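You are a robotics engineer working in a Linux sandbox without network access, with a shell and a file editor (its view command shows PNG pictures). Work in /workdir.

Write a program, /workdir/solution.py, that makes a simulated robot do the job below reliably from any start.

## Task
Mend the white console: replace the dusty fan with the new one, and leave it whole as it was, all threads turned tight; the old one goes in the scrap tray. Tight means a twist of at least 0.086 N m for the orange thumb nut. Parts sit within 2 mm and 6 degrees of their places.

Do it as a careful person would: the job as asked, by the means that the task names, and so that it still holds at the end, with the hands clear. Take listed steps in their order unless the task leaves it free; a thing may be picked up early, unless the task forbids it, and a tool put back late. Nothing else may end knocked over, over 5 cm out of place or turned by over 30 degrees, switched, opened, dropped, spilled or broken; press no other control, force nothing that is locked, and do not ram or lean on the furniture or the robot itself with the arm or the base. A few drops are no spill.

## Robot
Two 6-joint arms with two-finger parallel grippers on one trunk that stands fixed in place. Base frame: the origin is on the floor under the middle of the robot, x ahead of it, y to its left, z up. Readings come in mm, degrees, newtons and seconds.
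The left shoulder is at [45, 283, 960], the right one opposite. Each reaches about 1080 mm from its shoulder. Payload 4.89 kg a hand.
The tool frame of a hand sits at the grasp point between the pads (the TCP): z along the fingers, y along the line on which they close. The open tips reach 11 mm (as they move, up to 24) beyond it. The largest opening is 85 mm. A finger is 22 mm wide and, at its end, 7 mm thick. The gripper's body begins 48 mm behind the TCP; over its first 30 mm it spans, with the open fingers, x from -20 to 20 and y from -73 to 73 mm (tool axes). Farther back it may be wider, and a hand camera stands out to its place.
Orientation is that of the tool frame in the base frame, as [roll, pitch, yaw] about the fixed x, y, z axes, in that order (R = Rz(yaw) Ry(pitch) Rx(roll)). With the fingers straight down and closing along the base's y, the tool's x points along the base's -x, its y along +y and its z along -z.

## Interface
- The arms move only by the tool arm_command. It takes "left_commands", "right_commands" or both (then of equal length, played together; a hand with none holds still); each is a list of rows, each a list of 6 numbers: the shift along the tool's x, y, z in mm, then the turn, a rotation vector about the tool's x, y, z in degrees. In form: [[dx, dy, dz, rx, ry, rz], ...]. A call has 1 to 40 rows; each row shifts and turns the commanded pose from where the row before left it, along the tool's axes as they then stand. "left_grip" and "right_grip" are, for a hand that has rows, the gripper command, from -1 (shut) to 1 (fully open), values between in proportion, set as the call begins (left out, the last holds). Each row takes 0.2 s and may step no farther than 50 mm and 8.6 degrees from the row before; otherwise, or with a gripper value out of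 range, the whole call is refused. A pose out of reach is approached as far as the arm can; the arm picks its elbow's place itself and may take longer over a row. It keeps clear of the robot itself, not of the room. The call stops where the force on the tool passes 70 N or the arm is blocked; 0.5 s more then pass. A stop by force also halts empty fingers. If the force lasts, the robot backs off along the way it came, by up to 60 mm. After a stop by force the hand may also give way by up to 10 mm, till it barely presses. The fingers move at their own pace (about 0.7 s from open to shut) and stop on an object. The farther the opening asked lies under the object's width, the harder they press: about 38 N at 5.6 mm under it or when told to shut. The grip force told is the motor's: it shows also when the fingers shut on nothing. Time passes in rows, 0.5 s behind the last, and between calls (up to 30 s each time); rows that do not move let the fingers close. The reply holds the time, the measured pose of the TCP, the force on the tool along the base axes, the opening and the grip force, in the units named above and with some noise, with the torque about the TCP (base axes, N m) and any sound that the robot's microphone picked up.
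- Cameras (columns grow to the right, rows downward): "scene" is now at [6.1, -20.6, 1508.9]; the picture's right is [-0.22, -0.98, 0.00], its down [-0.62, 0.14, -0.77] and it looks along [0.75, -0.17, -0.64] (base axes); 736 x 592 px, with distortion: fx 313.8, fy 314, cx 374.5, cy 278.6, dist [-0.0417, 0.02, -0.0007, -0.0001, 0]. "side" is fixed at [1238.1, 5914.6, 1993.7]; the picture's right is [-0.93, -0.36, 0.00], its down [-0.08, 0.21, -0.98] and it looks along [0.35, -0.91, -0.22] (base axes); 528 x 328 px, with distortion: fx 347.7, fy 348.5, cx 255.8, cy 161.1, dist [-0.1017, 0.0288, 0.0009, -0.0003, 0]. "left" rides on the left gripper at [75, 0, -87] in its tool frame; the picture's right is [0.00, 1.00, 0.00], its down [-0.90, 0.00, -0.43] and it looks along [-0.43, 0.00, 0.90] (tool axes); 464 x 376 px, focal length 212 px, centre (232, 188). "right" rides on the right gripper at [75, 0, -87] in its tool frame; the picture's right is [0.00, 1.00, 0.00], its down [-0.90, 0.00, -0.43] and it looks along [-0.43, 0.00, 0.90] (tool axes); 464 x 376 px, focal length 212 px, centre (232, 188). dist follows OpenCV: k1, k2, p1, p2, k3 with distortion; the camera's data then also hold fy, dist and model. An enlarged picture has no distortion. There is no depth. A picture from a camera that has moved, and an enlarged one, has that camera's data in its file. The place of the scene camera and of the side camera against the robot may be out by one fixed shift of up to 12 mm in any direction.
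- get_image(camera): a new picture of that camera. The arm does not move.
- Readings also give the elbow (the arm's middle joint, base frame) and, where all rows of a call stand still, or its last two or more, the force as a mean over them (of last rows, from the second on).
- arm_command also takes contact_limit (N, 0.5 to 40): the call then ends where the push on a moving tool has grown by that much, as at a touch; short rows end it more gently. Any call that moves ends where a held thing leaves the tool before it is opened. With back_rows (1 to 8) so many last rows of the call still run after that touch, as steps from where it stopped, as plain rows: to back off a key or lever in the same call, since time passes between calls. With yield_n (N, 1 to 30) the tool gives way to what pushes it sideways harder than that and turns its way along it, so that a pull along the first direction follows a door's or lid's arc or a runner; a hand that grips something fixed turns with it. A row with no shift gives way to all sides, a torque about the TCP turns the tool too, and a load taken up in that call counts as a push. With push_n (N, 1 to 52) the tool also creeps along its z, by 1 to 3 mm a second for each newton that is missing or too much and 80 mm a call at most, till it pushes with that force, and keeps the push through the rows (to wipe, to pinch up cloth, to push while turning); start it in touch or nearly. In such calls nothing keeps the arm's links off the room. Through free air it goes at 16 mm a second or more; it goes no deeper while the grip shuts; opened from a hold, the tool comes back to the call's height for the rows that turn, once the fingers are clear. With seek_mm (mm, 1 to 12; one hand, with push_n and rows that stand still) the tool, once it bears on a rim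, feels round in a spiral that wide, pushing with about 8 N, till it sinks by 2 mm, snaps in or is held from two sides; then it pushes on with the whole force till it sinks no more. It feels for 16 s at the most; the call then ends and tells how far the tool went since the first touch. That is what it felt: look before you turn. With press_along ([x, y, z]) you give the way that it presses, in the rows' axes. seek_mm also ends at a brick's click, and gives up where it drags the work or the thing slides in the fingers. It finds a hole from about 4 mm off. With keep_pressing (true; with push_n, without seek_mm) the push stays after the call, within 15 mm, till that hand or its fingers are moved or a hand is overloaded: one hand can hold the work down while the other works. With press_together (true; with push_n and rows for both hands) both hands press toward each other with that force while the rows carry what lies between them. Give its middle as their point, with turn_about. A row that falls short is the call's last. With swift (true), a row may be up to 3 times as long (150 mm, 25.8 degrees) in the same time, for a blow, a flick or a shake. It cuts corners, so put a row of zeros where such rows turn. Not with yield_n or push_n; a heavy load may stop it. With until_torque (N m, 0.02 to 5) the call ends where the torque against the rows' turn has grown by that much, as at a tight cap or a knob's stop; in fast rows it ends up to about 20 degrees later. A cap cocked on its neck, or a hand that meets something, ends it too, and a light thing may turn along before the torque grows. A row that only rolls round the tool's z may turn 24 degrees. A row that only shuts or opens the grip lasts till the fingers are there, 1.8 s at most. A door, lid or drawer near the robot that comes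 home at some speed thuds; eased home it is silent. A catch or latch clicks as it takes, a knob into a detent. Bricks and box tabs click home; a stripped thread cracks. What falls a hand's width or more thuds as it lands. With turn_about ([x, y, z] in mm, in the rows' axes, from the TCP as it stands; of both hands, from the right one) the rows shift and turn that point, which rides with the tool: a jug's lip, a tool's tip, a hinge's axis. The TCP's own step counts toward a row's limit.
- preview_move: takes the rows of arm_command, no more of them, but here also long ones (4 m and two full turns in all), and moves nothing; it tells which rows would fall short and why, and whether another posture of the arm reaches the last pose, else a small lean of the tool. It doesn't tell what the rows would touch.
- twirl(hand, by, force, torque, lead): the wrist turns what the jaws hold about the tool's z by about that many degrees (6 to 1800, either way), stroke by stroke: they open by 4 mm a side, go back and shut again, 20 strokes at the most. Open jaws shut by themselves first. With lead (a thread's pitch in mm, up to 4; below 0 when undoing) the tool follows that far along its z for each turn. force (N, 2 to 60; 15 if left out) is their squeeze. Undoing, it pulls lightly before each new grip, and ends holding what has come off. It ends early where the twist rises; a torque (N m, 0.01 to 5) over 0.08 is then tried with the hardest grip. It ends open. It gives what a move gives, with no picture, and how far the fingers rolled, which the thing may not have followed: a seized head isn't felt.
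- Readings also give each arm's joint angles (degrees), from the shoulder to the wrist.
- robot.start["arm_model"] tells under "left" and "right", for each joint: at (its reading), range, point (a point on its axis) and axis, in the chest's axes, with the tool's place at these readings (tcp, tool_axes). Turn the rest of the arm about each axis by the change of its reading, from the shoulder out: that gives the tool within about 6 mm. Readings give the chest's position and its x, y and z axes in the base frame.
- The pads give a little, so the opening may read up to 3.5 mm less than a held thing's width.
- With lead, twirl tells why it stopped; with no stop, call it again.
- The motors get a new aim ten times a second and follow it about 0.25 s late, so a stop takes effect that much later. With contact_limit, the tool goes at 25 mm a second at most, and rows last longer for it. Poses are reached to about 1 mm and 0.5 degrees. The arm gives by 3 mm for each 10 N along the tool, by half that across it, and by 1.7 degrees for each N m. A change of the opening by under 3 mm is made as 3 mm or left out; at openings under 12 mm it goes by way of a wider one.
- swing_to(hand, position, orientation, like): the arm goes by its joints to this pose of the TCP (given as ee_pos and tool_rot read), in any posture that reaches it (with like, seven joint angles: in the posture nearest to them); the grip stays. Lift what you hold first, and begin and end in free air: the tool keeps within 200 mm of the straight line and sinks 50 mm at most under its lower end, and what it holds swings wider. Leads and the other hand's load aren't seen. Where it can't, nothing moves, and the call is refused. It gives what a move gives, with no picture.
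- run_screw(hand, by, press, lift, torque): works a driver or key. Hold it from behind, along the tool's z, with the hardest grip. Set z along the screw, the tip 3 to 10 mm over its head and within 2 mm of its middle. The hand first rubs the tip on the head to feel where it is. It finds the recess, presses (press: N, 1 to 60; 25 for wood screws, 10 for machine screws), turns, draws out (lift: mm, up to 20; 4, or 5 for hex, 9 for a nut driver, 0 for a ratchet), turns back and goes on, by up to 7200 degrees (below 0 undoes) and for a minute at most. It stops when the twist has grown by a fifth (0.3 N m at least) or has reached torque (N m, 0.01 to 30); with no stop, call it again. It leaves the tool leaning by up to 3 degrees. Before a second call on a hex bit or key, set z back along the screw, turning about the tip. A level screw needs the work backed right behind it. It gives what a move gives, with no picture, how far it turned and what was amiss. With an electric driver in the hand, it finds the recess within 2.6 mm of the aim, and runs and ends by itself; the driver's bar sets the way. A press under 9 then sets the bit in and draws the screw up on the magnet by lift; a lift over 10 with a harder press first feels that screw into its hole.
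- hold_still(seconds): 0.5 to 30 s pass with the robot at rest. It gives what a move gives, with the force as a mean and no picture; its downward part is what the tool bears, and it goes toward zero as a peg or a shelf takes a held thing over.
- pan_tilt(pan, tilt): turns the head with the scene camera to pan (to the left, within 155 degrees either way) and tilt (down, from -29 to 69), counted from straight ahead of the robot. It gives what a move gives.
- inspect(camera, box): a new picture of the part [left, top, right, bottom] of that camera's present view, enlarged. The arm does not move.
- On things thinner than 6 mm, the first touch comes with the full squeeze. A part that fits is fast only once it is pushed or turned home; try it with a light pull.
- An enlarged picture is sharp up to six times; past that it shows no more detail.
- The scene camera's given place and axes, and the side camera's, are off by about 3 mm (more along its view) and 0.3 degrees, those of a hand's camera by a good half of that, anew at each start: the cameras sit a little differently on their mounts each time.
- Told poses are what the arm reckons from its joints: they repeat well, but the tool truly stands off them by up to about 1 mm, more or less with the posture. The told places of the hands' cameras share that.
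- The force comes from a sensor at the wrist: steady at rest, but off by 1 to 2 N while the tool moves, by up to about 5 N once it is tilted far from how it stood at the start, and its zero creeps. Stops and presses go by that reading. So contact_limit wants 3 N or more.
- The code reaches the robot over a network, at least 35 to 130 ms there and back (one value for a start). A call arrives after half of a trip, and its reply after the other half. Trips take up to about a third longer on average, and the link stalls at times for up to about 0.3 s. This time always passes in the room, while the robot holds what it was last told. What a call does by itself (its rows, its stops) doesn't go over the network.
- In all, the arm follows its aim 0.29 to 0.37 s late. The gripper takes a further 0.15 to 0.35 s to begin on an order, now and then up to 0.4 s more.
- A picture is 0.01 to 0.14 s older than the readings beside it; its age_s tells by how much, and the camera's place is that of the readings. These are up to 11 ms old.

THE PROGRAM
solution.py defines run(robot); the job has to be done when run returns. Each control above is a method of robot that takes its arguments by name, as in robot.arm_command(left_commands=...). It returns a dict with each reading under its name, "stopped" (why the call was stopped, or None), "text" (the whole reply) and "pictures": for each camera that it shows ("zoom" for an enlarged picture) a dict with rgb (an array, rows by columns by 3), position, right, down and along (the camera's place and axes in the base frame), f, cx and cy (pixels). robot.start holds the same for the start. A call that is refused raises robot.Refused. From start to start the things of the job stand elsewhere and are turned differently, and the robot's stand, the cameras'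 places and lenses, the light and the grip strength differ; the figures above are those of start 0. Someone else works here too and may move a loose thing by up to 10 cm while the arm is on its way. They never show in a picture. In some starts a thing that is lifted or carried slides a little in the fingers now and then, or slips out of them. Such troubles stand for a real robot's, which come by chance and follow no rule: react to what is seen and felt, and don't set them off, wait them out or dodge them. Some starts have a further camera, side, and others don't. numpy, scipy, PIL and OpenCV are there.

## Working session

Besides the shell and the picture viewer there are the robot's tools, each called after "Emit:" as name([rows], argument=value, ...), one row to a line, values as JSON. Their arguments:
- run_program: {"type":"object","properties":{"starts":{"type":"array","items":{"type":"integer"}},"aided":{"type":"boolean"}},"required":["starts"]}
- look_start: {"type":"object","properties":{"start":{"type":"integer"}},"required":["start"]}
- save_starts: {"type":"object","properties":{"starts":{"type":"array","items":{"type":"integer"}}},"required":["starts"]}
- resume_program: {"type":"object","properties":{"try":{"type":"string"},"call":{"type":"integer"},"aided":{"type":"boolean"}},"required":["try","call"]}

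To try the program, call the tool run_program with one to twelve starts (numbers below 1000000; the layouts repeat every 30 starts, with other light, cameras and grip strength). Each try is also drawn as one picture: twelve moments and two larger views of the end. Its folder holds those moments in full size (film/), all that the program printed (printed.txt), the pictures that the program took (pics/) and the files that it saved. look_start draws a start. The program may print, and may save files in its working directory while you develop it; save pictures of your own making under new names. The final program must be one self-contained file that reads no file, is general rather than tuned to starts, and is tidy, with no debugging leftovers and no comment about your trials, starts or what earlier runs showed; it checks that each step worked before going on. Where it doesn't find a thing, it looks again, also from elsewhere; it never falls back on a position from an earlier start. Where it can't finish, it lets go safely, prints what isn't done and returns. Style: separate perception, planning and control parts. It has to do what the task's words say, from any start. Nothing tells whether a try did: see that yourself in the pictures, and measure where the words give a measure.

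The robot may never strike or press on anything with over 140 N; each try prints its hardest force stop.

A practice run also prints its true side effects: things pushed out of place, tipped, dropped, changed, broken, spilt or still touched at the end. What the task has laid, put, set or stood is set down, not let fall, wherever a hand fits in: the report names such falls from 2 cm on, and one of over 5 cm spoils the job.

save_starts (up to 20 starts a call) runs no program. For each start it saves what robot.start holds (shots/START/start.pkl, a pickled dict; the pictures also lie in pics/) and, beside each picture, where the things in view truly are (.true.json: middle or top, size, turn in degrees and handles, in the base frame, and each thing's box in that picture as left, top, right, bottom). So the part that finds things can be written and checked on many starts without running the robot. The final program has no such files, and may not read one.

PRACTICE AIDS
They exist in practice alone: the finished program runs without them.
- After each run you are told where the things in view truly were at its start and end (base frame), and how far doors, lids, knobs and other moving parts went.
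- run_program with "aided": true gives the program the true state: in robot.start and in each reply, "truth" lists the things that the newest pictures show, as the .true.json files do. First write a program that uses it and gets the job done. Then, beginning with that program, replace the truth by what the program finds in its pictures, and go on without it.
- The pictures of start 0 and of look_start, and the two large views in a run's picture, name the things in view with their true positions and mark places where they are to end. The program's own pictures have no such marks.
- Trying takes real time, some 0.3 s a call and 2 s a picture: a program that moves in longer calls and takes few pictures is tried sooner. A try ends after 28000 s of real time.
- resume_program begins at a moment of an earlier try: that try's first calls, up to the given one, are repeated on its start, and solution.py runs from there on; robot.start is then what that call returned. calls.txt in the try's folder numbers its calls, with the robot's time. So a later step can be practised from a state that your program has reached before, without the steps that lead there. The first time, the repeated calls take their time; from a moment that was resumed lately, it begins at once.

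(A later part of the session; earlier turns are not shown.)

Emit:
run_program(starts=[2,3,4,6,9,10,13,14,15,16,19,20], aided=true)

```text
start 2: the program ran to its end; ended at 733 s after 393 calls; force stops 0; side effects: none; picture: runs/036_start2/film.png
truly, at the start (base frame, mm): new fan middle [522.0, 91.0, 757.0], turned -133.0 degrees; fan hatch middle [781.0, -39.0, 821.0], turned -45.0 degrees; scrap top [697.0, 180.0, 754.0], turned -45.0 degrees; scrap tray middle [697.0, 180.0, 762.0], turned -45.0 degrees; yellow small plug middle [604.0, 323.0, 749.0], turned 135.0 degrees; blue flat plug middle [583.0, 355.0, 749.0], turned 135.0 degrees; purple small plug middle [549.0, 375.0, 749.0], turned 135.0 degrees; red flat plug middle [528.0, 408.0, 749.0], turned 135.0 degrees; yellow lead middle [704.0, 423.0, 747.0]; blue lead middle [684.0, 457.0, 747.0]; green small plug middle [494.0, 428.0, 749.0], turned 135.0 degrees; purple lead middle [648.0, 474.0, 747.0]; lead mat middle [653.0, 479.0, 742.0], turned -45.0 degrees; red lead middle [629.0, 509.0, 747.0]; green lead middle [594.0, 528.0, 747.0]; white console middle [781.0, -39.0, 784.0], turned -45.0 degrees
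truly, at the end (base frame, mm): new fan middle [781.0, -39.0, 783.0], turned -135.0 degrees; fan hatch middle [781.0, -39.0, 821.0], turned -45.0 degrees; dusty fan middle [696.0, 181.0, 761.0], turned -45.0 degrees; scrap top [697.0, 180.0, 754.0], turned -45.0 degrees; white console middle [781.0, -39.0, 784.0], turned -45.0 degrees; console work board middle [803.0, -18.0, 749.0], turned -45.0 degrees; scrap tray middle [697.0, 180.0, 762.0], turned -45.0 degrees; console leaflet middle [1039.0, 165.0, 873.0], turned -43.0 degrees
time 733.1 calls 393 views 60

start 3: the program ran to its end; ended at 739 s after 373 calls; force stops 0; side effects: none; picture: runs/036_start3/film.png
truly, at the start (base frame, mm): new fan middle [555.0, -146.0, 755.0], turned 99.0 degrees; fan hatch middle [781.0, -180.0, 821.0], turned -45.0 degrees; scrap top [697.0, 39.0, 754.0], turned -45.0 degrees; blue flat plug middle [583.0, 214.0, 749.0], turned 135.0 degrees; yellow small plug middle [604.0, 182.0, 749.0], turned 135.0 degrees; purple small plug middle [549.0, 233.0, 749.0], turned 135.0 degrees; red flat plug middle [528.0, 266.0, 749.0], turned 135.0 degrees; green small plug middle [494.0, 286.0, 749.0], turned 135.0 degrees; yellow lead middle [704.0, 281.0, 747.0]; purple lead middle [648.0, 333.0, 747.0]; scrap tray middle [697.0, 39.0, 762.0], turned -45.0 degrees; blue lead middle [684.0, 315.0, 747.0]; white console middle [781.0, -180.0, 784.0], turned -45.0 degrees; lead mat middle [653.0, 337.0, 742.0], turned -45.0 degrees; red lead middle [629.0, 368.0, 747.0]; green lead middle [594.0, 386.0, 747.0]
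truly, at the end (base frame, mm): new fan middle [782.0, -180.0, 783.0], turned 135.0 degrees; fan hatch middle [782.0, -180.0, 821.0], turned -45.0 degrees; dusty fan middle [696.0, 40.0, 761.0], turned -45.0 degrees; scrap top [697.0, 39.0, 754.0], turned -45.0 degrees; white console middle [782.0, -180.0, 784.0], turned -45.0 degrees; console work board middle [803.0, -159.0, 749.0], turned -45.0 degrees; scrap tray middle [697.0, 39.0, 762.0], turned -45.0 degrees; console leaflet middle [1069.0, 42.0, 873.0], turned -35.0 degrees
time 739.3 calls 373 views 60

start 4: the program ran to its end; ended at 791 s after 436 calls; force stops 0; side effects: none; picture: runs/036_start4/film.png
truly, at the start (base frame, mm): new fan middle [613.0, 47.0, 757.0], turned 82.0 degrees; fan hatch middle [852.0, -110.0, 821.0], turned -45.0 degrees; scrap top [767.0, 110.0, 754.0], turned -45.0 degrees; blue flat plug middle [654.0, 285.0, 749.0], turned 135.0 degrees; yellow small plug middle [675.0, 252.0, 749.0], turned 135.0 degrees; purple small plug middle [619.0, 304.0, 749.0], turned 135.0 degrees; red flat plug middle [599.0, 337.0, 749.0], turned 135.0 degrees; yellow lead middle [775.0, 352.0, 747.0]; purple lead middle [719.0, 404.0, 747.0]; green small plug middle [565.0, 357.0, 749.0], turned 135.0 degrees; blue lead middle [755.0, 386.0, 747.0]; lead mat middle [723.0, 408.0, 742.0], turned -45.0 degrees; red lead middle [700.0, 438.0, 747.0]; green lead middle [665.0, 457.0, 747.0]; scrap tray middle [767.0, 110.0, 762.0], turned -45.0 degrees; yellow flat plug middle [876.0, 454.0, 749.0], turned -45.0 degrees
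truly, at the end (base frame, mm): new fan middle [853.0, -110.0, 783.0], turned 45.0 degrees; fan hatch middle [852.0, -110.0, 821.0], turned -45.0 degrees; dusty fan middle [765.0, 111.0, 761.0], turned -45.0 degrees; scrap top [767.0, 110.0, 754.0], turned -45.0 degrees; white console middle [852.0, -110.0, 784.0], turned -45.0 degrees; console work board middle [873.0, -88.0, 749.0], turned -45.0 degrees; scrap tray middle [767.0, 110.0, 762.0], turned -45.0 degrees; console leaflet middle [1107.0, 164.0, 873.0], turned -56.0 degrees
Setback: the new fan slipped out of the fingers.
Setback: the fingers did not get hold of the dust filter.
time 791.1 calls 436 views 72

start 6: the program ran to its end; ended at 714 s after 378 calls; force stops 0; side effects: none; picture: runs/036_start6/film.png
truly, at the start (base frame, mm): new fan middle [506.0, 42.0, 757.0], turned 168.0 degrees; fan hatch middle [711.0, -39.0, 821.0], turned -45.0 degrees; scrap top [626.0, 180.0, 754.0], turned -45.0 degrees; white console middle [711.0, -39.0, 784.0], turned -45.0 degrees; yellow small plug middle [534.0, 323.0, 749.0], turned 135.0 degrees; blue flat plug middle [512.0, 355.0, 749.0], turned 135.0 degrees; scrap tray middle [626.0, 180.0, 762.0], turned -45.0 degrees; purple small plug middle [478.0, 375.0, 749.0], turned 135.0 degrees; console work board middle [732.0, -18.0, 749.0], turned -45.0 degrees; red flat plug middle [457.0, 408.0, 749.0], turned 135.0 degrees; green small plug middle [423.0, 428.0, 749.0], turned 135.0 degrees; yellow lead middle [633.0, 423.0, 747.0]; blue lead middle [614.0, 457.0, 747.0]; purple lead middle [578.0, 474.0, 747.0]; lead mat middle [582.0, 479.0, 742.0], turned -45.0 degrees; red lead middle [559.0, 509.0, 747.0]
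truly, at the end (base frame, mm): new fan middle [711.0, -38.0, 783.0], turned 135.0 degrees; fan hatch middle [711.0, -39.0, 821.0], turned -45.0 degrees; dusty fan middle [625.0, 181.0, 761.0], turned -45.0 degrees; scrap top [626.0, 180.0, 754.0], turned -45.0 degrees; white console middle [711.0, -39.0, 784.0], turned -45.0 degrees; console work board middle [732.0, -18.0, 749.0], turned -45.0 degrees; scrap tray middle [626.0, 180.0, 762.0], turned -45.0 degrees; console leaflet middle [900.0, 237.0, 873.0], turned -51.0 degrees; green lead middle [523.0, 528.0, 747.0]
time 713.8 calls 378 views 61

start 9: the program ran to its end; ended at 729 s after 383 calls; force stops 0; side effects: none; picture: runs/036_start9/film.png
truly, at the start (base frame, mm): new fan middle [514.0, 4.0, 757.0], turned 22.0 degrees; fan hatch middle [746.0, -74.0, 821.0], turned -45.0 degrees; scrap top [661.0, 145.0, 754.0], turned -45.0 degrees; yellow small plug middle [569.0, 288.0, 749.0], turned 135.0 degrees; scrap tray middle [661.0, 145.0, 762.0], turned -45.0 degrees; blue flat plug middle [548.0, 320.0, 749.0], turned 135.0 degrees; purple small plug middle [513.0, 339.0, 749.0], turned 135.0 degrees; red flat plug middle [493.0, 372.0, 749.0], turned 135.0 degrees; green small plug middle [459.0, 392.0, 749.0], turned 135.0 degrees; white console middle [746.0, -74.0, 784.0], turned -45.0 degrees; yellow lead middle [669.0, 387.0, 747.0]; blue lead middle [649.0, 421.0, 747.0]; purple lead middle [613.0, 439.0, 747.0]; lead mat middle [617.0, 443.0, 742.0], turned -45.0 degrees; red lead middle [594.0, 474.0, 747.0]; console work board middle [767.0, -53.0, 749.0], turned -45.0 degrees
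truly, at the end (base frame, mm): new fan middle [746.0, -75.0, 783.0], turned 45.0 degrees; fan hatch middle [746.0, -74.0, 821.0], turned -45.0 degrees; dusty fan middle [660.0, 147.0, 761.0], turned -45.0 degrees; scrap top [661.0, 145.0, 754.0], turned -45.0 degrees; white console middle [746.0, -74.0, 784.0], turned -45.0 degrees; console work board middle [767.0, -53.0, 749.0], turned -45.0 degrees; scrap tray middle [661.0, 145.0, 762.0], turned -45.0 degrees; console leaflet middle [1022.0, 161.0, 873.0], turned -59.0 degrees
time 728.6 calls 383 views 61

start 10: the program ran to its end; ended at 491 s after 287 calls; force stops 0; side effects: console board was pushed out of place; picture: runs/036_start10/film.png
truly, at the start (base frame, mm): new fan middle [509.0, 61.0, 757.0], turned 16.0 degrees; fan hatch middle [746.0, -4.0, 821.0], turned -45.0 degrees; scrap top [661.0, 216.0, 754.0], turned -45.0 degrees; yellow small plug middle [569.0, 358.0, 749.0], turned 135.0 degrees; scrap tray middle [661.0, 216.0, 762.0], turned -45.0 degrees; blue flat plug middle [548.0, 391.0, 749.0], turned 135.0 degrees; white console middle [746.0, -4.0, 784.0], turned -45.0 degrees; purple small plug middle [513.0, 410.0, 749.0], turned 135.0 degrees; yellow lead middle [669.0, 458.0, 747.0]; red flat plug middle [493.0, 443.0, 749.0], turned 135.0 degrees; blue lead middle [649.0, 492.0, 747.0]; purple lead middle [613.0, 510.0, 747.0]; lead mat middle [617.0, 514.0, 742.0], turned -45.0 degrees; green small plug middle [459.0, 463.0, 749.0], turned 135.0 degrees; console work board middle [767.0, 18.0, 749.0], turned -45.0 degrees; red lead middle [594.0, 544.0, 747.0]
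truly, at the end (base frame, mm): new fan middle [505.0, 56.0, 747.0], turned -45.0 degrees; fan guard middle [846.0, 265.0, 755.0], turned -125.0 degrees; dust filter middle [524.0, -179.0, 757.0], turned -126.0 degrees; orange thumb nut middle [746.0, 181.0, 755.0], turned -173.0 degrees; orange thumb nut middle [788.0, 159.0, 755.0], turned 160.0 degrees; fan hatch middle [422.0, 305.0, 749.0], turned -46.0 degrees; dusty fan middle [895.0, 146.0, 761.0], turned -123.0 degrees; scrap top [905.0, 132.0, 754.0], turned -126.0 degrees; white console middle [702.0, 13.0, 784.0], turned -127.0 degrees; console work board middle [727.0, -5.0, 749.0], turned -126.0 degrees; yellow small plug middle [588.0, 382.0, 749.0], turned 139.0 degrees; green small plug middle [473.0, 483.0, 749.0], turned 138.0 degrees; green lead middle [568.0, 588.0, 747.0]
Setback: the new fan does not sit right.
Setback: the arm did not get to where it was sent.
Setback: the arm did not get to where it was sent.
Setback: the arm did not get to where it was sent.
Setback: the arm did not get to where it was sent.
Setback: the arm did not get to where it was sent.
Setback: the arm did not get to where it was sent.
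Stopped: the arm did not get to where it was sent. Not done: fit the new fan; fit the guard; fit the second nut; fit the first nut; fit the dust filter; fit the hatch; check the work.
time 491.3 calls 287 views 55

start 13: the program ran to its end; ended at 526 s after 320 calls; force stops 0; side effects: none; picture: runs/036_start13/film.png
truly, at the start (base frame, mm): new fan middle [520.0, 134.0, 757.0], turned 48.0 degrees; fan hatch middle [746.0, -4.0, 821.0], turned -45.0 degrees; scrap top [661.0, 216.0, 754.0], turned -45.0 degrees; white console middle [746.0, -4.0, 784.0], turned -45.0 degrees; scrap tray middle [661.0, 216.0, 762.0], turned -45.0 degrees; yellow small plug middle [569.0, 358.0, 749.0], turned 135.0 degrees; blue flat plug middle [548.0, 391.0, 749.0], turned 135.0 degrees; console work board middle [767.0, 18.0, 749.0], turned -45.0 degrees; purple small plug middle [513.0, 410.0, 749.0], turned 135.0 degrees; red flat plug middle [493.0, 443.0, 749.0], turned 135.0 degrees; yellow lead middle [669.0, 458.0, 747.0]; green small plug middle [459.0, 463.0, 749.0], turned 135.0 degrees; blue lead middle [649.0, 492.0, 747.0]
truly, at the end (base frame, mm): new fan middle [537.0, 120.0, 757.0], turned 45.0 degrees; fan guard middle [484.0, 317.0, 745.0], turned -45.0 degrees; dust filter middle [401.0, 249.0, 747.0], turned -45.0 degrees; orange thumb nut middle [584.0, 59.0, 755.0], turned -71.0 degrees; orange thumb nut middle [613.0, 99.0, 755.0], turned -70.0 degrees; fan hatch middle [902.0, -209.0, 759.0], turned -45.0 degrees; dusty fan middle [663.0, 220.0, 761.0], turned -45.0 degrees; scrap top [662.0, 217.0, 754.0], turned -45.0 degrees; scrap tray middle [662.0, 217.0, 762.0], turned -45.0 degrees; white console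 middle [747.0, -3.0, 784.0], turned -45.0 degrees; yellow small plug middle [569.0, 358.0, 749.0], turned 135.0 degrees; console work board middle [768.0, 18.0, 749.0], turned -45.0 degrees; blue flat plug middle [548.0, 391.0, 749.0], turned 135.0 degrees; purple small plug middle [513.0, 410.0, 749.0], turned 135.0 degrees; red flat plug middle [493.0, 443.0, 749.0], turned 135.0 degrees; green lead middle [559.0, 563.0, 747.0]
Setback: the new fan is not to be made out in the fingers.
Setback: the new fan is not to be made out in the fingers.
Setback: the new fan is not to be made out in the fingers.
Setback: the new fan is not to be made out in the fingers.
Setback: the new fan is not to be made out in the fingers.
Setback: the new fan is not to be made out in the fingers.
Setback: the new fan is not to be made out in the fingers.
Stopped: the new fan is not to be made out in the fingers. Not done: fit the new fan; fit the guard; fit the second nut; fit the first nut; fit the dust filter; fit the hatch; check the work.
time 526.2 calls 320 views 62

start 14: the program ran to its end; ended at 736 s after 382 calls; force stops 0; side effects: none; picture: runs/036_start14/film.png
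truly, at the start (base frame, mm): new fan middle [511.0, -3.0, 757.0], turned -22.0 degrees; fan hatch middle [711.0, -110.0, 821.0], turned -45.0 degrees; scrap top [626.0, 110.0, 754.0], turned -45.0 degrees; scrap tray middle [626.0, 110.0, 762.0], turned -45.0 degrees; yellow lead middle [633.0, 352.0, 747.0]; yellow small plug middle [534.0, 252.0, 749.0], turned 135.0 degrees; blue lead middle [614.0, 386.0, 747.0]; blue flat plug middle [512.0, 285.0, 749.0], turned 135.0 degrees; console leaflet middle [934.0, 138.0, 873.0], turned -55.0 degrees; purple lead middle [578.0, 404.0, 747.0]; lead mat middle [582.0, 408.0, 742.0], turned -45.0 degrees; yellow flat plug middle [735.0, 454.0, 749.0], turned -45.0 degrees; purple small plug middle [478.0, 304.0, 749.0], turned 135.0 degrees; red lead middle [559.0, 438.0, 747.0]; blue small plug middle [714.0, 486.0, 749.0], turned -45.0 degrees; red flat plug middle [457.0, 337.0, 749.0], turned 135.0 degrees
truly, at the end (base frame, mm): new fan middle [711.0, -110.0, 783.0], turned -45.0 degrees; fan hatch middle [711.0, -110.0, 821.0], turned -45.0 degrees; dusty fan middle [625.0, 110.0, 761.0], turned -45.0 degrees; scrap top [626.0, 110.0, 754.0], turned -45.0 degrees; white console middle [711.0, -110.0, 784.0], turned -45.0 degrees; console work board middle [732.0, -88.0, 749.0], turned -45.0 degrees; scrap tray middle [626.0, 110.0, 762.0], turned -45.0 degrees; console leaflet middle [934.0, 138.0, 873.0], turned -55.0 degrees
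time 736.3 calls 382 views 61

start 15: the program ran to its end; ended at 802 s after 422 calls; force stops 0; side effects: none; picture: runs/036_start15/film.png
truly, at the start (base frame, mm): new fan middle [500.0, -43.0, 757.0], turned 127.0 degrees; fan hatch middle [746.0, -145.0, 821.0], turned -45.0 degrees; scrap top [661.0, 74.0, 754.0], turned -45.0 degrees; scrap tray middle [661.0, 74.0, 762.0], turned -45.0 degrees; yellow small plug middle [569.0, 217.0, 749.0], turned 135.0 degrees; blue flat plug middle [548.0, 249.0, 749.0], turned 135.0 degrees; purple small plug middle [513.0, 269.0, 749.0], turned 135.0 degrees; red flat plug middle [493.0, 302.0, 749.0], turned 135.0 degrees; white console middle [746.0, -145.0, 784.0], turned -45.0 degrees; green small plug middle [459.0, 322.0, 749.0], turned 135.0 degrees; yellow lead middle [669.0, 317.0, 747.0]; blue lead middle [649.0, 351.0, 747.0]; purple lead middle [613.0, 368.0, 747.0]; lead mat middle [617.0, 373.0, 742.0], turned -45.0 degrees; console work board middle [767.0, -124.0, 749.0], turned -45.0 degrees; red lead middle [594.0, 403.0, 747.0]
truly, at the end (base frame, mm): new fan middle [747.0, -146.0, 783.0], turned 135.0 degrees; fan hatch middle [746.0, -146.0, 821.0], turned -45.0 degrees; dusty fan middle [660.0, 74.0, 761.0], turned -135.0 degrees; scrap top [661.0, 74.0, 754.0], turned -45.0 degrees; white console middle [746.0, -146.0, 784.0], turned -45.0 degrees; console work board middle [767.0, -124.0, 749.0], turned -45.0 degrees; scrap tray middle [661.0, 74.0, 762.0], turned -45.0 degrees; console leaflet middle [1030.0, 83.0, 873.0], turned -61.0 degrees
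Setback: the dust filter does not go into its place.
time 801.6 calls 422 views 65

start 16: the program ran to its end; ended at 823 s after 443 calls; force stops 0; side effects: none; picture: runs/036_start16/film.png
truly, at the start (base frame, mm): new fan middle [598.0, 40.0, 757.0], turned -159.0 degrees; fan hatch middle [817.0, -74.0, 821.0], turned -45.0 degrees; scrap top [732.0, 145.0, 754.0], turned -45.0 degrees; scrap tray middle [732.0, 145.0, 762.0], turned -45.0 degrees; yellow small plug middle [640.0, 288.0, 749.0], turned 135.0 degrees; blue flat plug middle [618.0, 320.0, 749.0], turned 135.0 degrees; purple small plug middle [584.0, 339.0, 749.0], turned 135.0 degrees; red flat plug middle [563.0, 372.0, 749.0], turned 135.0 degrees; yellow lead middle [739.0, 387.0, 747.0]; green small plug middle [529.0, 392.0, 749.0], turned 135.0 degrees; blue lead middle [720.0, 421.0, 747.0]; purple lead middle [684.0, 439.0, 747.0]; lead mat middle [688.0, 443.0, 742.0], turned -45.0 degrees; red lead middle [665.0, 474.0, 747.0]; green lead middle [629.0, 492.0, 747.0]; white console middle [817.0, -74.0, 784.0], turned -45.0 degrees
truly, at the end (base frame, mm): new fan middle [817.0, -74.0, 783.0], turned -135.0 degrees; fan hatch middle [817.0, -74.0, 821.0], turned -45.0 degrees; dusty fan middle [731.0, 146.0, 761.0], turned -45.0 degrees; scrap top [732.0, 145.0, 754.0], turned -45.0 degrees; white console middle [817.0, -74.0, 784.0], turned -45.0 degrees; console work board middle [838.0, -53.0, 749.0], turned -45.0 degrees; scrap tray middle [732.0, 145.0, 762.0], turned -45.0 degrees; console leaflet middle [1090.0, 140.0, 873.0], turned -33.0 degrees
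Setback: the guard slipped out of the fingers.
Setback: the guard slipped out of the fingers.
Setback: the fingers did not get hold of the hatch.
time 823.2 calls 443 views 75

start 19: the program ran to its end; ended at 224 s after 158 calls; force stops 0; side effects: gc console was pushed out of place; picture: runs/036_start19/film.png
truly, at the start (base frame, mm): new fan middle [516.0, 8.0, 757.0], turned -119.0 degrees; fan hatch middle [711.0, -110.0, 821.0], turned -45.0 degrees; scrap top [626.0, 110.0, 754.0], turned -45.0 degrees; scrap tray middle [626.0, 110.0, 762.0], turned -45.0 degrees; yellow small plug middle [534.0, 252.0, 749.0], turned 135.0 degrees; blue flat plug middle [512.0, 285.0, 749.0], turned 135.0 degrees; purple small plug middle [478.0, 304.0, 749.0], turned 135.0 degrees; yellow lead middle [633.0, 352.0, 747.0]; red flat plug middle [457.0, 337.0, 749.0], turned 135.0 degrees; blue lead middle [614.0, 386.0, 747.0]; white console middle [711.0, -110.0, 784.0], turned -45.0 degrees; purple lead middle [578.0, 404.0, 747.0]; lead mat middle [582.0, 408.0, 742.0], turned -45.0 degrees; green small plug middle [423.0, 357.0, 749.0], turned 135.0 degrees; red lead middle [559.0, 438.0, 747.0]; green lead middle [523.0, 457.0, 747.0]
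truly, at the end (base frame, mm): new fan middle [515.0, 9.0, 761.0], turned -119.0 degrees; fan guard middle [465.0, 37.0, 808.0], turned -74.0 degrees; dust filter middle [416.0, 194.0, 747.0], turned -45.0 degrees; orange thumb nut middle [434.0, 54.0, 805.0], turned -67.0 degrees; orange thumb nut middle [495.0, 20.0, 814.0], turned -74.0 degrees; fan hatch middle [861.0, -316.0, 759.0], turned -45.0 degrees; dusty fan middle [466.0, 36.0, 795.0], turned -74.0 degrees; scrap top [598.0, 163.0, 754.0], turned -67.0 degrees; white console middle [466.0, 36.0, 796.0], turned -74.0 degrees; scrap tray middle [598.0, 163.0, 762.0], turned -67.0 degrees; yellow small plug middle [534.0, 252.0, 749.0], turned 135.0 degrees; blue flat plug middle [512.0, 285.0, 749.0], turned 135.0 degrees; purple small plug middle [478.0, 304.0, 749.0], turned 135.0 degrees; red flat plug middle [457.0, 337.0, 749.0], turned 135.0 degrees; green small plug middle [423.0, 357.0, 749.0], turned 135.0 degrees; console work board middle [732.0, -88.0, 749.0], turned -45.0 degrees
Setback: the first nut slipped out of the fingers.
Setback: the first nut is stuck.
Setback: the first nut is stuck.
Setback: the first nut is stuck.
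Setback: the first nut is stuck.
Setback: the first nut is stuck.
Setback: the first nut slipped out of the fingers.
Stopped: the first nut slipped out of the fingers. Not done: take out the first nut; take out the second nut; take out the guard; put the dusty fan in the scrap tray; fit the new fan; fit the guard; fit the second nut; fit the first nut; fit the dust filter; fit the hatch; check the work.
time 223.8 calls 158 views 27

start 20: the program ran to its end; ended at 733 s after 397 calls; force stops 0; side effects: none; picture: runs/036_start20/film.png
truly, at the start (base frame, mm): new fan middle [549.0, 124.0, 757.0], turned 124.0 degrees; fan hatch middle [746.0, -4.0, 821.0], turned -45.0 degrees; scrap top [661.0, 216.0, 754.0], turned -45.0 degrees; yellow small plug middle [569.0, 358.0, 749.0], turned 135.0 degrees; blue flat plug middle [548.0, 391.0, 749.0], turned 135.0 degrees; purple small plug middle [513.0, 410.0, 749.0], turned 135.0 degrees; scrap tray middle [661.0, 216.0, 762.0], turned -45.0 degrees; red flat plug middle [493.0, 443.0, 749.0], turned 135.0 degrees; yellow lead middle [669.0, 458.0, 747.0]; blue lead middle [649.0, 492.0, 747.0]; purple lead middle [613.0, 510.0, 747.0]; green small plug middle [459.0, 463.0, 749.0], turned 135.0 degrees; lead mat middle [617.0, 514.0, 742.0], turned -45.0 degrees; red lead middle [594.0, 544.0, 747.0]; green lead middle [559.0, 563.0, 747.0]; white console middle [746.0, -4.0, 784.0], turned -45.0 degrees
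truly, at the end (base frame, mm): new fan middle [745.0, -4.0, 783.0], turned 135.0 degrees; fan hatch middle [746.0, -4.0, 821.0], turned -45.0 degrees; dusty fan middle [659.0, 217.0, 761.0], turned -45.0 degrees; scrap top [661.0, 216.0, 754.0], turned -45.0 degrees; white console middle [746.0, -4.0, 784.0], turned -45.0 degrees; console work board middle [767.0, 18.0, 749.0], turned -45.0 degrees; scrap tray middle [661.0, 216.0, 762.0], turned -45.0 degrees; console leaflet middle [1004.0, 292.0, 873.0], turned -66.0 degrees; green lead middle [559.0, 563.0, 747.0]; green small plug middle [459.0, 463.0, 749.0], turned 135.0 degrees
Setback: the guard slipped out of the fingers.
time 732.9 calls 397 views 64
```

```bash
cd /workdir; n=$(grep -n "^put_in new fan" runs/036_start10/log.txt | head -1 | cut -d: -f1); dev/fl 036_start10 $n $((n+100)) 200
```

```text
put_in new fan t324 #167
take new fan t324 #167
find new fan t324 #167
examine new fan t324 #167
  #168 t327  n7 {} [-216.58   95.31   49.68] y-118.81 t0.32 j-158 F [0.4, -0.3, 0.3] Tz 0.0 w 85.2 0.1 
  #169 t329  n7 {'t_grip': 1.0} [-249.12 -221.68   63.69] y-118.81 t14.27 j-160 F [-0.8, -0.2, -1.4] Tz -0.01 w 85.2 0.0 
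  #171 t331  n2 {'t_grip': 1.0} [-212.65 -152.89   63.79] y-118.71 t13.82 j-163 F [-1.3, -0.2, -1.3] Tz -0.04 w 85.2 0.0 
    fit v27 FAN [-212.17 -121.17  -68.26] y-118.67 t13.77 vs guess [ 0.58  0.91  9.96 -6.42 12.1   0.7 ] q [0.94, 0.94, 0.94, 0.94] seen 0.71 0.4s
    fit v28 FAN [-212.73 -120.61  -68.26] y-118.67 t13.86 vs guess [ 0.35  0.15  9.96 -6.68 12.07  0.73] q [0.98, 0.98, 0.98, 0.51] seen 0.78 0.4s
close_on new fan t331 #172
  #173 t333  n1 {'t_grip': 0.67} [-212.37 -130.33   56.01] y-118.81 t13.83 j-162 F [-1.0, 0.3, -0.8] Tz -0.05 w 71.2 0.1 
  #174 t338  n22 {'_limit': 6} [-213.89 -129.38  -29.49] y-118.31 t13.83 j-163 F [-0.7, 0.0, -1.4] Tz -0.01 w 71.2 0.1 
  #175 t340  n3 {} [-212.9  -130.09  -29.49] y-118.71 t13.83 j-162 F [-2.1, -0.5, -1.2] Tz -0.05 w 71.2 0.1 
  #176 t342  n7 {'_limit': 6} [-213.54 -125.9   -46.08] y-118.81 t13.83 j-162 F [-0.9, -1.0, -0.7] Tz 0.0 w 71.2 0.0 
  #177 t343  n1 {'t_grip': 0.45} [-213.54 -125.9   -46.38] y-118.81 t13.83 j-162 F [-1.8, -0.9, -0.6] Tz -0.03 w 61.2 0.1 
      TRUE new fan [-213.4  -122.04  -77.48] y61.19 t0.07 tilt 14 {}
  #178 t345  n1 {'t_grip': -1.0} [-213.54 -126.04  -46.18] y-118.61 t13.83 j-162 F [-1.2, -0.7, -0.2] Tz -0.02 w 60.0 41.5 
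    held [ -0.43   0.     0.07   0.15  -0.   180.  ]
  #179 t346  n2 {'_limit': 16.0} [-213.54 -126.18  -42.28] y-118.61 t13.83 j-162 F [-1.8, -0.4, -1.4] Tz -0.05 w 60.0 41.5 
      TRUE new fan [-213.4  -122.05  -73.48] y61.19 t0.07 tilt 14 {}
  #180 t347  n2 {} [-213.09 -125.37   49.82] y-118.61 t13.79 j-162 F [-1.1, -1.1, -2.3] Tz 0.0 w 60.0 42.1 
      TRUE new fan [-212.73 -121.44   18.52] y61.19 t0.07 tilt 14 {}
  #181 t348  n2 {} [-213.39 -120.28   50.13] y-118.61 t0.07 j-161 F [0.0, -0.2, -0.6] Tz -0.01 w 60.0 41.4 
      TRUE new fan [-213.45 -119.34   27.53] y61.19 t0.07 tilt 0 {}
lower_over_seat new fan t348 #181
  #182 t351  n8 {} [-0.81  0.07 49.65] y-179.81 t0.38 j-114 F [0.3, -0.3, -1.0] Tz -0.01 w 60.0 41.6 
      TRUE new fan [-0.3   0.17 27.75] y0.19 t0.07 tilt 0 {}
measure_held  t351 #183
    fit v30 FAN [ 0.1  -0.14 26.73] y0.10 t0.28 vs guess [ 0.28  0.07 -0.02 -0.1  -0.1  -0.18] q [0.96, 0.96, 0.96, 0.96] seen 0.75 0.3s
    held [ -0.71  -0.07   0.05   0.3   -0.16 179.82]
    fit v29 CONSOLE [0.35 0.45 0.09] y-0.00 t0.11 vs guess [ 0.35  0.45  0.09 -0.    0.11 -0.  ] q [1.0] seen 0.83 0.0s
  #185 t352  n1 {} [-0.53 -0.26 12.96] y-179.70 t0.09 j-114 F [-0.1, -0.2, -0.4] Tz 0.0 w 60.0 41.2 
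      TRUE new fan [ 0.09  0.47 -9.33] y0.20 t0.15 tilt 0 {}
  #186 t356  n16 {'_limit': 4.0} [  0.04   0.27 -19.14] y-179.70 t0.09 j-114 F [-0.4, 0.0, -0.2] Tz 0.01 w 60.0 41.9 stopped in row 16 touch
      TRUE new fan [  0.16   0.51 -41.33] y0.20 t0.15 tilt 0 {}
  #187 t357  n3 {'_limit': 10.0} [ -0.03   0.34 -19.14] y-179.70 t0.18 j-114 F [-0.7, 0.1, 0.0] Tz 0.01 w 60.0 41.8 stopped in row 3 touch
  #188 t359  n1 {'t_grip': 0.6} [ -0.03   0.34 -19.14] y-179.70 t0.09 j-114 F [0.2, 0.2, -0.5] Tz 0.01 w 68.8 0.1 
      TRUE new fan [  0.16   0.51 -41.33] y0.20 t0.15 tilt 0 {}
  #189 t361  n8 {} [  0.18   0.13 -16.93] y9.09 t0.88 j58 F [3.5, -4.8, 4.0] Tz 10.21 w 69.2 0.3 
      TRUE new fan [-39.37 -18.01 -41.45] y-77.80 t0.15 tilt 1 {}
      TRUE fan guard [-145.59  251.07  -67.39] y-73.80 t0.15 tilt 0 {}
      TRUE fan hatch [-447.31  -11.58  -78.42] y-0.80 t0.15 tilt 0 {}
      TRUE dusty fan [-23.15 215.42 -63.14] y-71.80 t0.15 tilt 0 {}
      TRUE white console [-38.61 -17.27 -67.45] y-75.80 t0.15 tilt 0 {}
      TRUE scrap tray [ -4.04 214.78 -67.09] y-74.80 t0.15 tilt 0 {}
  #190 t363  n2 {'t_grip': 1.0} [ 0.52 -0.3  47.77] y-9.50 t0.65 j76 F [0.4, -0.2, 0.0] Tz -0.02 w 85.2 0.0 
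      TRUE new fan [-42.91 -18.73 -41.46] y-82.80 t0.15 tilt 0 {}
      TRUE fan guard [-120.17  261.05  -67.31] y-79.80 t0.15 tilt 0 {}
      TRUE dusty fan [ -1.21 211.96 -63.09] y-77.80 t0.15 tilt 0 {}
      TRUE white console [-42.84 -18.7  -67.46] y-81.80 t0.15 tilt 0 {}
      TRUE scrap tray [ 15.78 209.19 -67.05] y-80.80 t0.15 tilt 0 {}
      TRUE dust filter [ -32.05 -280.29  -67.74] y-80.80 t0.15 tilt 0 {}
      TRUE orange thumb nut [-85.83 145.2  -67.37] y-154.80 t0.15 tilt 0 {}
    fit v31 CONSOLE [-1.18  1.36  0.  ] y0.99 t0.00 vs guess [-1.18  1.36  0.    0.    0.    0.99] q [0.1] seen 0.88 0.0s
    fit v32 FAN [ -0.41   1.45 -43.81] y6.22 t1.25 vs guess [-0.41  1.45 -1.81 -1.25 -0.05  6.22] q [0.25, 0.24, 0.17] seen 0.78 0.0s
!! put_in Mishap the new fan does not sit right
put_in new fan t363 #192
take new fan t363 #192
  #193 t364  n2 {'t_grip': 1.0} [-0.55  0.33 49.76] y0.30 t0.15 j67 F [0.4, 0.1, 0.2] Tz 0.0 w 85.2 0.1 
    fit v33 CONSOLE [-1.76  2.37 -0.  ] y0.30 t0.00 vs guess [-1.76  2.37 -0.   -0.   -0.    0.3 ] q [0.11] seen 0.95 0.0s
    fit v34 FAN [ -3.58   3.58 -42.72] y-5.25 t3.08 vs guess [-3.58  3.58 -0.72  1.22  2.83 -5.28] q [0.17, 0.17, 0.15] seen 0.78 0.0s
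find new fan t364 #195
examine new fan t364 #195
  #196 t365  n2 {'t_grip': 1.0} [74.9  -0.19 50.44] y0.10 t0.07 j62 F [-0.4, 0.6, -0.2] Tz 0.0 w 85.2 0.1 
  #198 t366  n2 {'t_grip': 1.0} [-0.55 -0.24 49.16] y-0.40 t0.25 j67 F [1.3, 0.4, 0.3] Tz -0.01 w 85.2 0.1 
    fit v35 FAN [-15.1   15.22 -42.59] y10.61 t14.22 vs guess [-15.1   15.22  -0.58   9.36  10.82   9.65] q [0.33, 0.29, 0.28, 0.28] seen 0.69 0.3s
    fit v36 FAN [-13.54  12.94 -44.98] y6.02 t8.79 vs guess [-13.55  12.93  -2.96  -3.47  -7.97   5.75] q [0.32, 0.29, 0.27, 0.27] seen 0.75 0.3s
examine new fan t366 #199
  #200 t370  n8 {} [-0.2   0.12 49.76] y-179.80 t0.52 j-113 F [0.3, 0.2, 0.1] Tz 0.01 w 85.2 0.0 
  #201 t371  n2 {'t_grip': 1.0} [-75.29  -0.28  49.18] y-179.81 t0.47 j-108 F [0.2, 0.1, -0.8] Tz 0.01 w 85.2 0.1 
  #203 t372  n2 {'t_grip': 1.0} [-0.9  -0.17 50.66] y179.70 t0.31 j-113 F [-0.2, 0.8, 0.3] Tz -0.01 w 85.2 0.1 
    fit v37 FAN [-12.47   7.84 -35.81] y-173.70 t19.64 vs guess [ 12.46  -7.85   6.21 -17.56   8.57   7.68] q [0.38, 0.35, 0.33, 0.33] seen 0.79 0.3s
    fit v38 FAN [-12.99 -14.46 -43.03] y-168.01 t13.30 vs guess [12.99 14.47 -0.98  6.5  11.51 11.22] q [0.28, 0.26, 0.22, 0.21] seen 0.78 0.3s
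  #205 t376  n8 {} [ 0.23 -0.31 50.16] y-0.20 t0.08 j67 F [0.1, -0.4, 0.5] Tz 0.01 w 85.2 0.0 
  #206 t377  n3 {'t_grip': 1.0} [ -0.6   -0.3  159.96] y0.10 t0.17 j67 F [0.8, 0.0, -0.7] Tz 0.0 w 85.2 0.1 
      TRUE orange thumb nut [-131.04  130.91  -67.49] y-127.80 t0.15 tilt 0 {}
    fit v39 FAN [-43.27 -18.6  -41.52] y6.92 t1.20 vs guess [ -4.18 -18.21  36.61   1.12  -0.09   6.92] q [0.84, 0.84, 0.84, 0.84] seen 0.78 1.2s
examine new fan t377 #207
  #208 t384  n10 {'t_grip': 1.0} [-34.03 -93.41  49.57] y-82.90 t0.25 j149 F [0.4, 0.6, -0.5] Tz 0.0 w 85.2 0.0 
  #210 t385  n2 {'t_grip': 1.0} [-43.48 -18.48  49.44] y-83.21 t0.56 j153 F [0.4, 0.1, 0.2] Tz 0.01 w 85.2 0.1 
    fit v40 FAN [-42.82 -19.04 -42.02] y-83.03 t0.09 vs guess [ 0.5   0.39  0.11 -0.15 -0.14  0.05] q [0.94, 0.94, 0.94, 0.94] seen 0.71 0.3s
    fit v41 FAN [-43.15 -18.59 -41.88] y-83.04 t0.19 vs guess [ 0.01  0.12  0.24  0.04 -0.08  0.04] q [0.95, 0.95, 0.94, 0.94] seen 0.78 0.3s
close_on new fan t385 #211
  #212 t388  n1 {'t_grip': 0.67} [-43.41 -18.56  50.54] y-82.70 t0.25 j152 F [0.4, -0.4, -0.3] Tz 0.01 w 71.2 0.0 
  #213 t391  n14 {'_limit': 6} [-43.85 -18.64  -3.76] y-83.20 t0.25 j152 F [0.2, -0.2, 0.2] Tz 0.01 w 71.2 0.0 
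  #214 t393  n7 {'_limit': 6} [-43.46 -18.41 -18.56] y-83.20 t0.25 j152 F [0.5, 0.7, 0.1] Tz 0.01 w 71.2 0.1 
```

```bash
cd /workdir && n=$(grep -n "^take_out first nut" runs/036_start19/log.txt | head -1 | cut -d: -f1); dev/fl 036_start19 $n $((n+85)) 220
```

```text
take_out first nut t84 #51
take first nut t84 #51
  #52 t85  n2 {} [-423.01    3.64   49.72] y0.14 t0.34 j94 F [-0.1, -0.3, -0.4] Tz -0.02 w 22.8 0.1 
  #53 t88  n9 {'t_grip': 1.0} [-0.16 -2.01 50.17] y-0.36 t0.09 j60 F [-0.3, -0.3, 0.1] Tz 0.0 w 84.8 0.2 
      TRUE fan guard [  5.65  -0.12 -26.61] y-0.06 t0.12 tilt 0 {}
      TRUE orange thumb nut [-19.84 -25.55 -24.68] y-0.06 t0.12 tilt 0 {}
      TRUE orange thumb nut [ 30.42  24.6  -24.55] y-0.06 t0.12 tilt 0 {}
      TRUE dusty fan [  5.68  -0.11 -41.61] y-0.06 t0.12 tilt 0 {}
    fit v11 CONSOLE [ 0.14 -0.35 -0.02] y-0.01 t0.01 vs guess [ 0.14 -0.35 -0.02  0.   -0.01 -0.01] q [0.76] seen 0.95 0.0s
    fit v12 NUT [-21.28 -23.97 -25.  ] y-0.00 t0.00 vs guess [ 3.72  1.03 -0.   -0.   -0.   -0.  ] q [0.33, 0.15, 0.1] seen 0.77 0.0s
find first nut t88 #55
examine first nut t88 #55
  #56 t89  n2 {'t_grip': 1.0} [ 49.74 -25.04  50.67] y0.15 t0.14 j55 F [-0.5, 0.0, -0.2] Tz 0.0 w 84.8 0.0 
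  #58 t90  n2 {'t_grip': 1.0} [-24.5  -24.55  49.23] y0.15 t0.57 j61 F [0.1, -0.1, -0.1] Tz -0.02 w 84.8 0.1 
    fit v13 NUT [-19.18 -25.07 -25.05] y-4.93 t0.11 vs guess [ 5.82 -0.07  0.   -0.   -0.   -4.93] q [0.84, 0.84, 0.69, 0.18] seen 0.57 0.1s
    fit v14 NUT [-19.05 -24.88 -25.05] y1.38 t0.11 vs guess [5.95 0.12 0.   0.   0.01 1.38] q [0.94, 0.94, 0.79, 0.3] seen 0.77 0.1s
close_on first nut t90 #59
  #60 t94  n11 {'t_grip': -0.36} [-19.76 -25.19  50.24] y89.85 t0.11 j-29 F [-0.5, 0.1, -0.1] Tz 0.01 w 27.2 0.2 
  #61 t96  n9 {'_limit': 6} [-19.77 -25.23  14.54] y89.75 t0.04 j-29 F [0.0, 0.0, 0.3] Tz 0.01 w 27.2 0.1 
  #62 t98  n3 {} [-19.13 -24.46  14.24] y90.15 t0.04 j-30 F [-0.5, -0.2, 0.2] Tz 0.0 w 27.2 0.0 
  #63 t99  n3 {} [-19.48 -24.95  14.44] y90.15 t0.11 j-30 F [0.0, 0.3, -0.2] Tz 0.0 w 27.2 0.0 
  #64 t101  n6 {'_limit': 6} [-19.32 -24.8    0.54] y90.15 t0.11 j-30 F [-0.1, -0.2, 0.2] Tz 0.0 w 27.2 0.1 
  #65 t102  n1 {'t_grip': -0.59} [-19.88 -24.8    0.54] y90.15 t0.04 j-30 F [-1.6, 1.4, 0.0] Tz 0.01 w 17.6 1.4 
  #66 t104  n1 {'t_grip': -1.0} [-20.73 -24.94   0.44] y90.15 t0.20 j-30 F [-3.1, 2.5, -0.1] Tz 0.0 w 16.0 34.2 
    held [ 0.03  0.    0.44 -0.   -0.   -0.  ]
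  #67 t105  n2 {'_limit': 9.6} [-20.73 -24.94   0.54] y90.15 t0.20 j-30 F [-0.8, 3.9, -8.4] Tz 0.0 w 16.0 34.4 
  #68 t106  n2 {} [-20.05 -25.61  52.94] y90.15 t0.16 j-30 F [0.7, -0.2, -21.2] Tz -0.01 w 16.0 35.2 
      TRUE fan guard [ 2.63 -1.2  -2.6 ] y7.95 t0.11 tilt 26 {}
      TRUE orange thumb nut [-19.36 -25.95  21.34] y5.95 t0.11 tilt 26 {}
      TRUE orange thumb nut [23.86 25.65 -1.54] y7.95 t0.11 tilt 26 {}
      TRUE dusty fan [  2.65  -6.85 -15.6 ] y7.95 t0.11 tilt 26 {}
      TRUE white console [  2.75  -6.81 -68.6 ] y7.95 t0.11 tilt 26 {}
lay_aside  t106 #68
  #69 t108  n11 {} [-202.38  -62.93   52.38] y30.75 t0.58 j44 F [0.5, 0.1, -0.3] Tz 0.01 w 0.0 27.9 stopped in row 8 the held thing left the tool
      TRUE new fan [-215.79  -54.    -68.04] y-74.05 t0.11 tilt 3 {}
      TRUE fan guard [-131.75  -61.89  -15.89] y-11.05 t0.11 tilt 4 {}
      TRUE orange thumb nut [-160.76  -80.96  -11.96] y-14.05 t0.11 tilt 4 {}
      TRUE orange thumb nut [-102.04  -42.12  -10.82] y-11.05 t0.11 tilt 4 {}
      TRUE dusty fan [-131.72  -60.46  -29.89] y-11.05 t0.11 tilt 4 {}
      TRUE white console [-131.66  -60.44  -63.89] y-11.05 t0.11 tilt 4 {}
      TRUE scrap tray [-267.97  112.92  -68.02] y-22.05 t0.11 tilt 0 {}
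!! lay_aside Mishap the first nut slipped out of the fingers
!! take_out Mishap the first nut slipped out of the fingers
take_out first nut t108 #69
take first nut t108 #69
find first nut t108 #69
  #70 t110  n4 {'t_grip': 1.0} [-202.5   -62.65  159.88] y-0.25 t0.24 j74 F [-0.3, -0.4, -0.6] Tz -0.01 w 85.3 0.2 
    fit v15 NUT [-154.62  -83.11  -19.42] y1.81 t12.66 vs guess [ 84.07 -20.94  58.93  -3.13 -12.17   1.46] q [1.0, 1.0, 1.0, 0.78] seen 0.77 0.5s
examine first nut t110 #71
  #72 t112  n4 {'t_grip': 1.0} [-79.56 -83.47  50.29] y0.45 t0.12 j62 F [-0.1, -0.2, -0.1] Tz -0.01 w 85.3 0.1 
  #74 t113  n2 {'t_grip': 1.0} [-154.23  -82.42   49.25] y-0.15 t0.41 j70 F [-0.2, -0.6, 0.1] Tz -0.01 w 85.3 0.0 
    fit v16 NUT [-149.26  -82.5   -25.34] y-0.00 t0.11 vs guess [ 5.35  0.61  0.   -0.    0.   -0.  ] q [0.18, 0.12, 0.1, 0.08] seen 0.57 0.1s
    fit v17 NUT [-156.51  -81.8   -17.35] y-1.49 t0.11 vs guess [-1.89  1.3   8.    0.    0.   -1.49] q [0.45, 0.31, 0.31, 0.29] seen 0.78 0.1s
close_on first nut t113 #75
  #76 t115  n1 {'t_grip': -0.36} [-159.82  -81.78   49.34] y-0.05 t0.14 j70 F [0.1, -0.3, 0.0] Tz 0.01 w 27.2 0.0 
  #77 t117  n6 {'_limit': 6} [-159.57  -81.83   27.84] y-0.15 t0.14 j70 F [0.1, 0.2, 0.1] Tz 0.0 w 27.2 0.0 
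  #78 t119  n6 {'_limit': 6} [-159.4   -81.26   14.64] y-0.05 t0.14 j70 F [-0.2, 0.1, 0.1] Tz 0.02 w 27.2 0.1 
  #79 t120  n1 {'t_grip': -0.59} [-159.33  -81.33   14.54] y-0.15 t0.14 j70 F [-0.2, -0.2, 0.3] Tz 0.02 w 17.2 0.1 
  #80 t122  n1 {'t_grip': -1.0} [-159.4   -81.54   14.54] y-0.05 t0.36 j70 F [-1.4, -1.2, 0.2] Tz 0.02 w 16.0 34.9 
      TRUE new fan [-215.79  -54.    -68.04] y-74.05 t0.11 tilt 2 {}
      TRUE fan guard [-131.04  -61.18  -15.89] y-12.05 t0.11 tilt 4 {}
      TRUE orange thumb nut [-102.04  -42.12  -10.82] y-12.05 t0.11 tilt 4 {}
      TRUE dusty fan [-131.72  -60.46  -29.89] y-12.05 t0.11 tilt 4 {}
      TRUE white console [-131.66  -60.44  -63.89] y-12.05 t0.11 tilt 4 {}
      TRUE scrap tray [-267.26  113.63  -68.02] y-22.05 t0.11 tilt 0 {}
    held [-0.02  0.   -0.79 -0.    0.    0.  ]
  #81 t123  n2 {'_limit': 9.6} [-159.33  -81.47   14.64] y-0.05 t0.45 j70 F [-1.5, -0.8, 0.1] Tz 0.02 w 16.0 34.9 stopped in row 2 touch
      TRUE new fan [-215.79  -54.    -68.04] y-74.05 t0.11 tilt 0 {}
  #82 t125  n1 {'t_grip': -0.44} [-159.4   -81.4    14.64] y-0.05 t0.33 j70 F [-0.5, -0.2, 0.3] Tz 0.0 w 24.4 0.0 
!! take Mishap the first nut is stuck
!! take_out Mishap the first nut is stuck
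take_out first nut t125 #82
take first nut t125 #82
find first nut t125 #82
examine first nut t125 #82
  #83 t126  n1 {} [-159.53  -81.64   49.14] y-0.05 t0.26 j70 F [-0.3, 0.3, -0.5] Tz -0.03 w 24.4 0.0 
  #84 t127  n2 {'t_grip': 1.0} [-83.66 -81.77  50.28] y-0.05 t0.49 j63 F [-0.1, 0.0, -0.1] Tz -0.01 w 85.3 0.0 
  #86 t129  n2 {'t_grip': 1.0} [-159.61  -81.     49.84] y-0.05 t0.04 j70 F [0.3, -0.2, 0.0] Tz -0.03 w 84.8 0.0 
```

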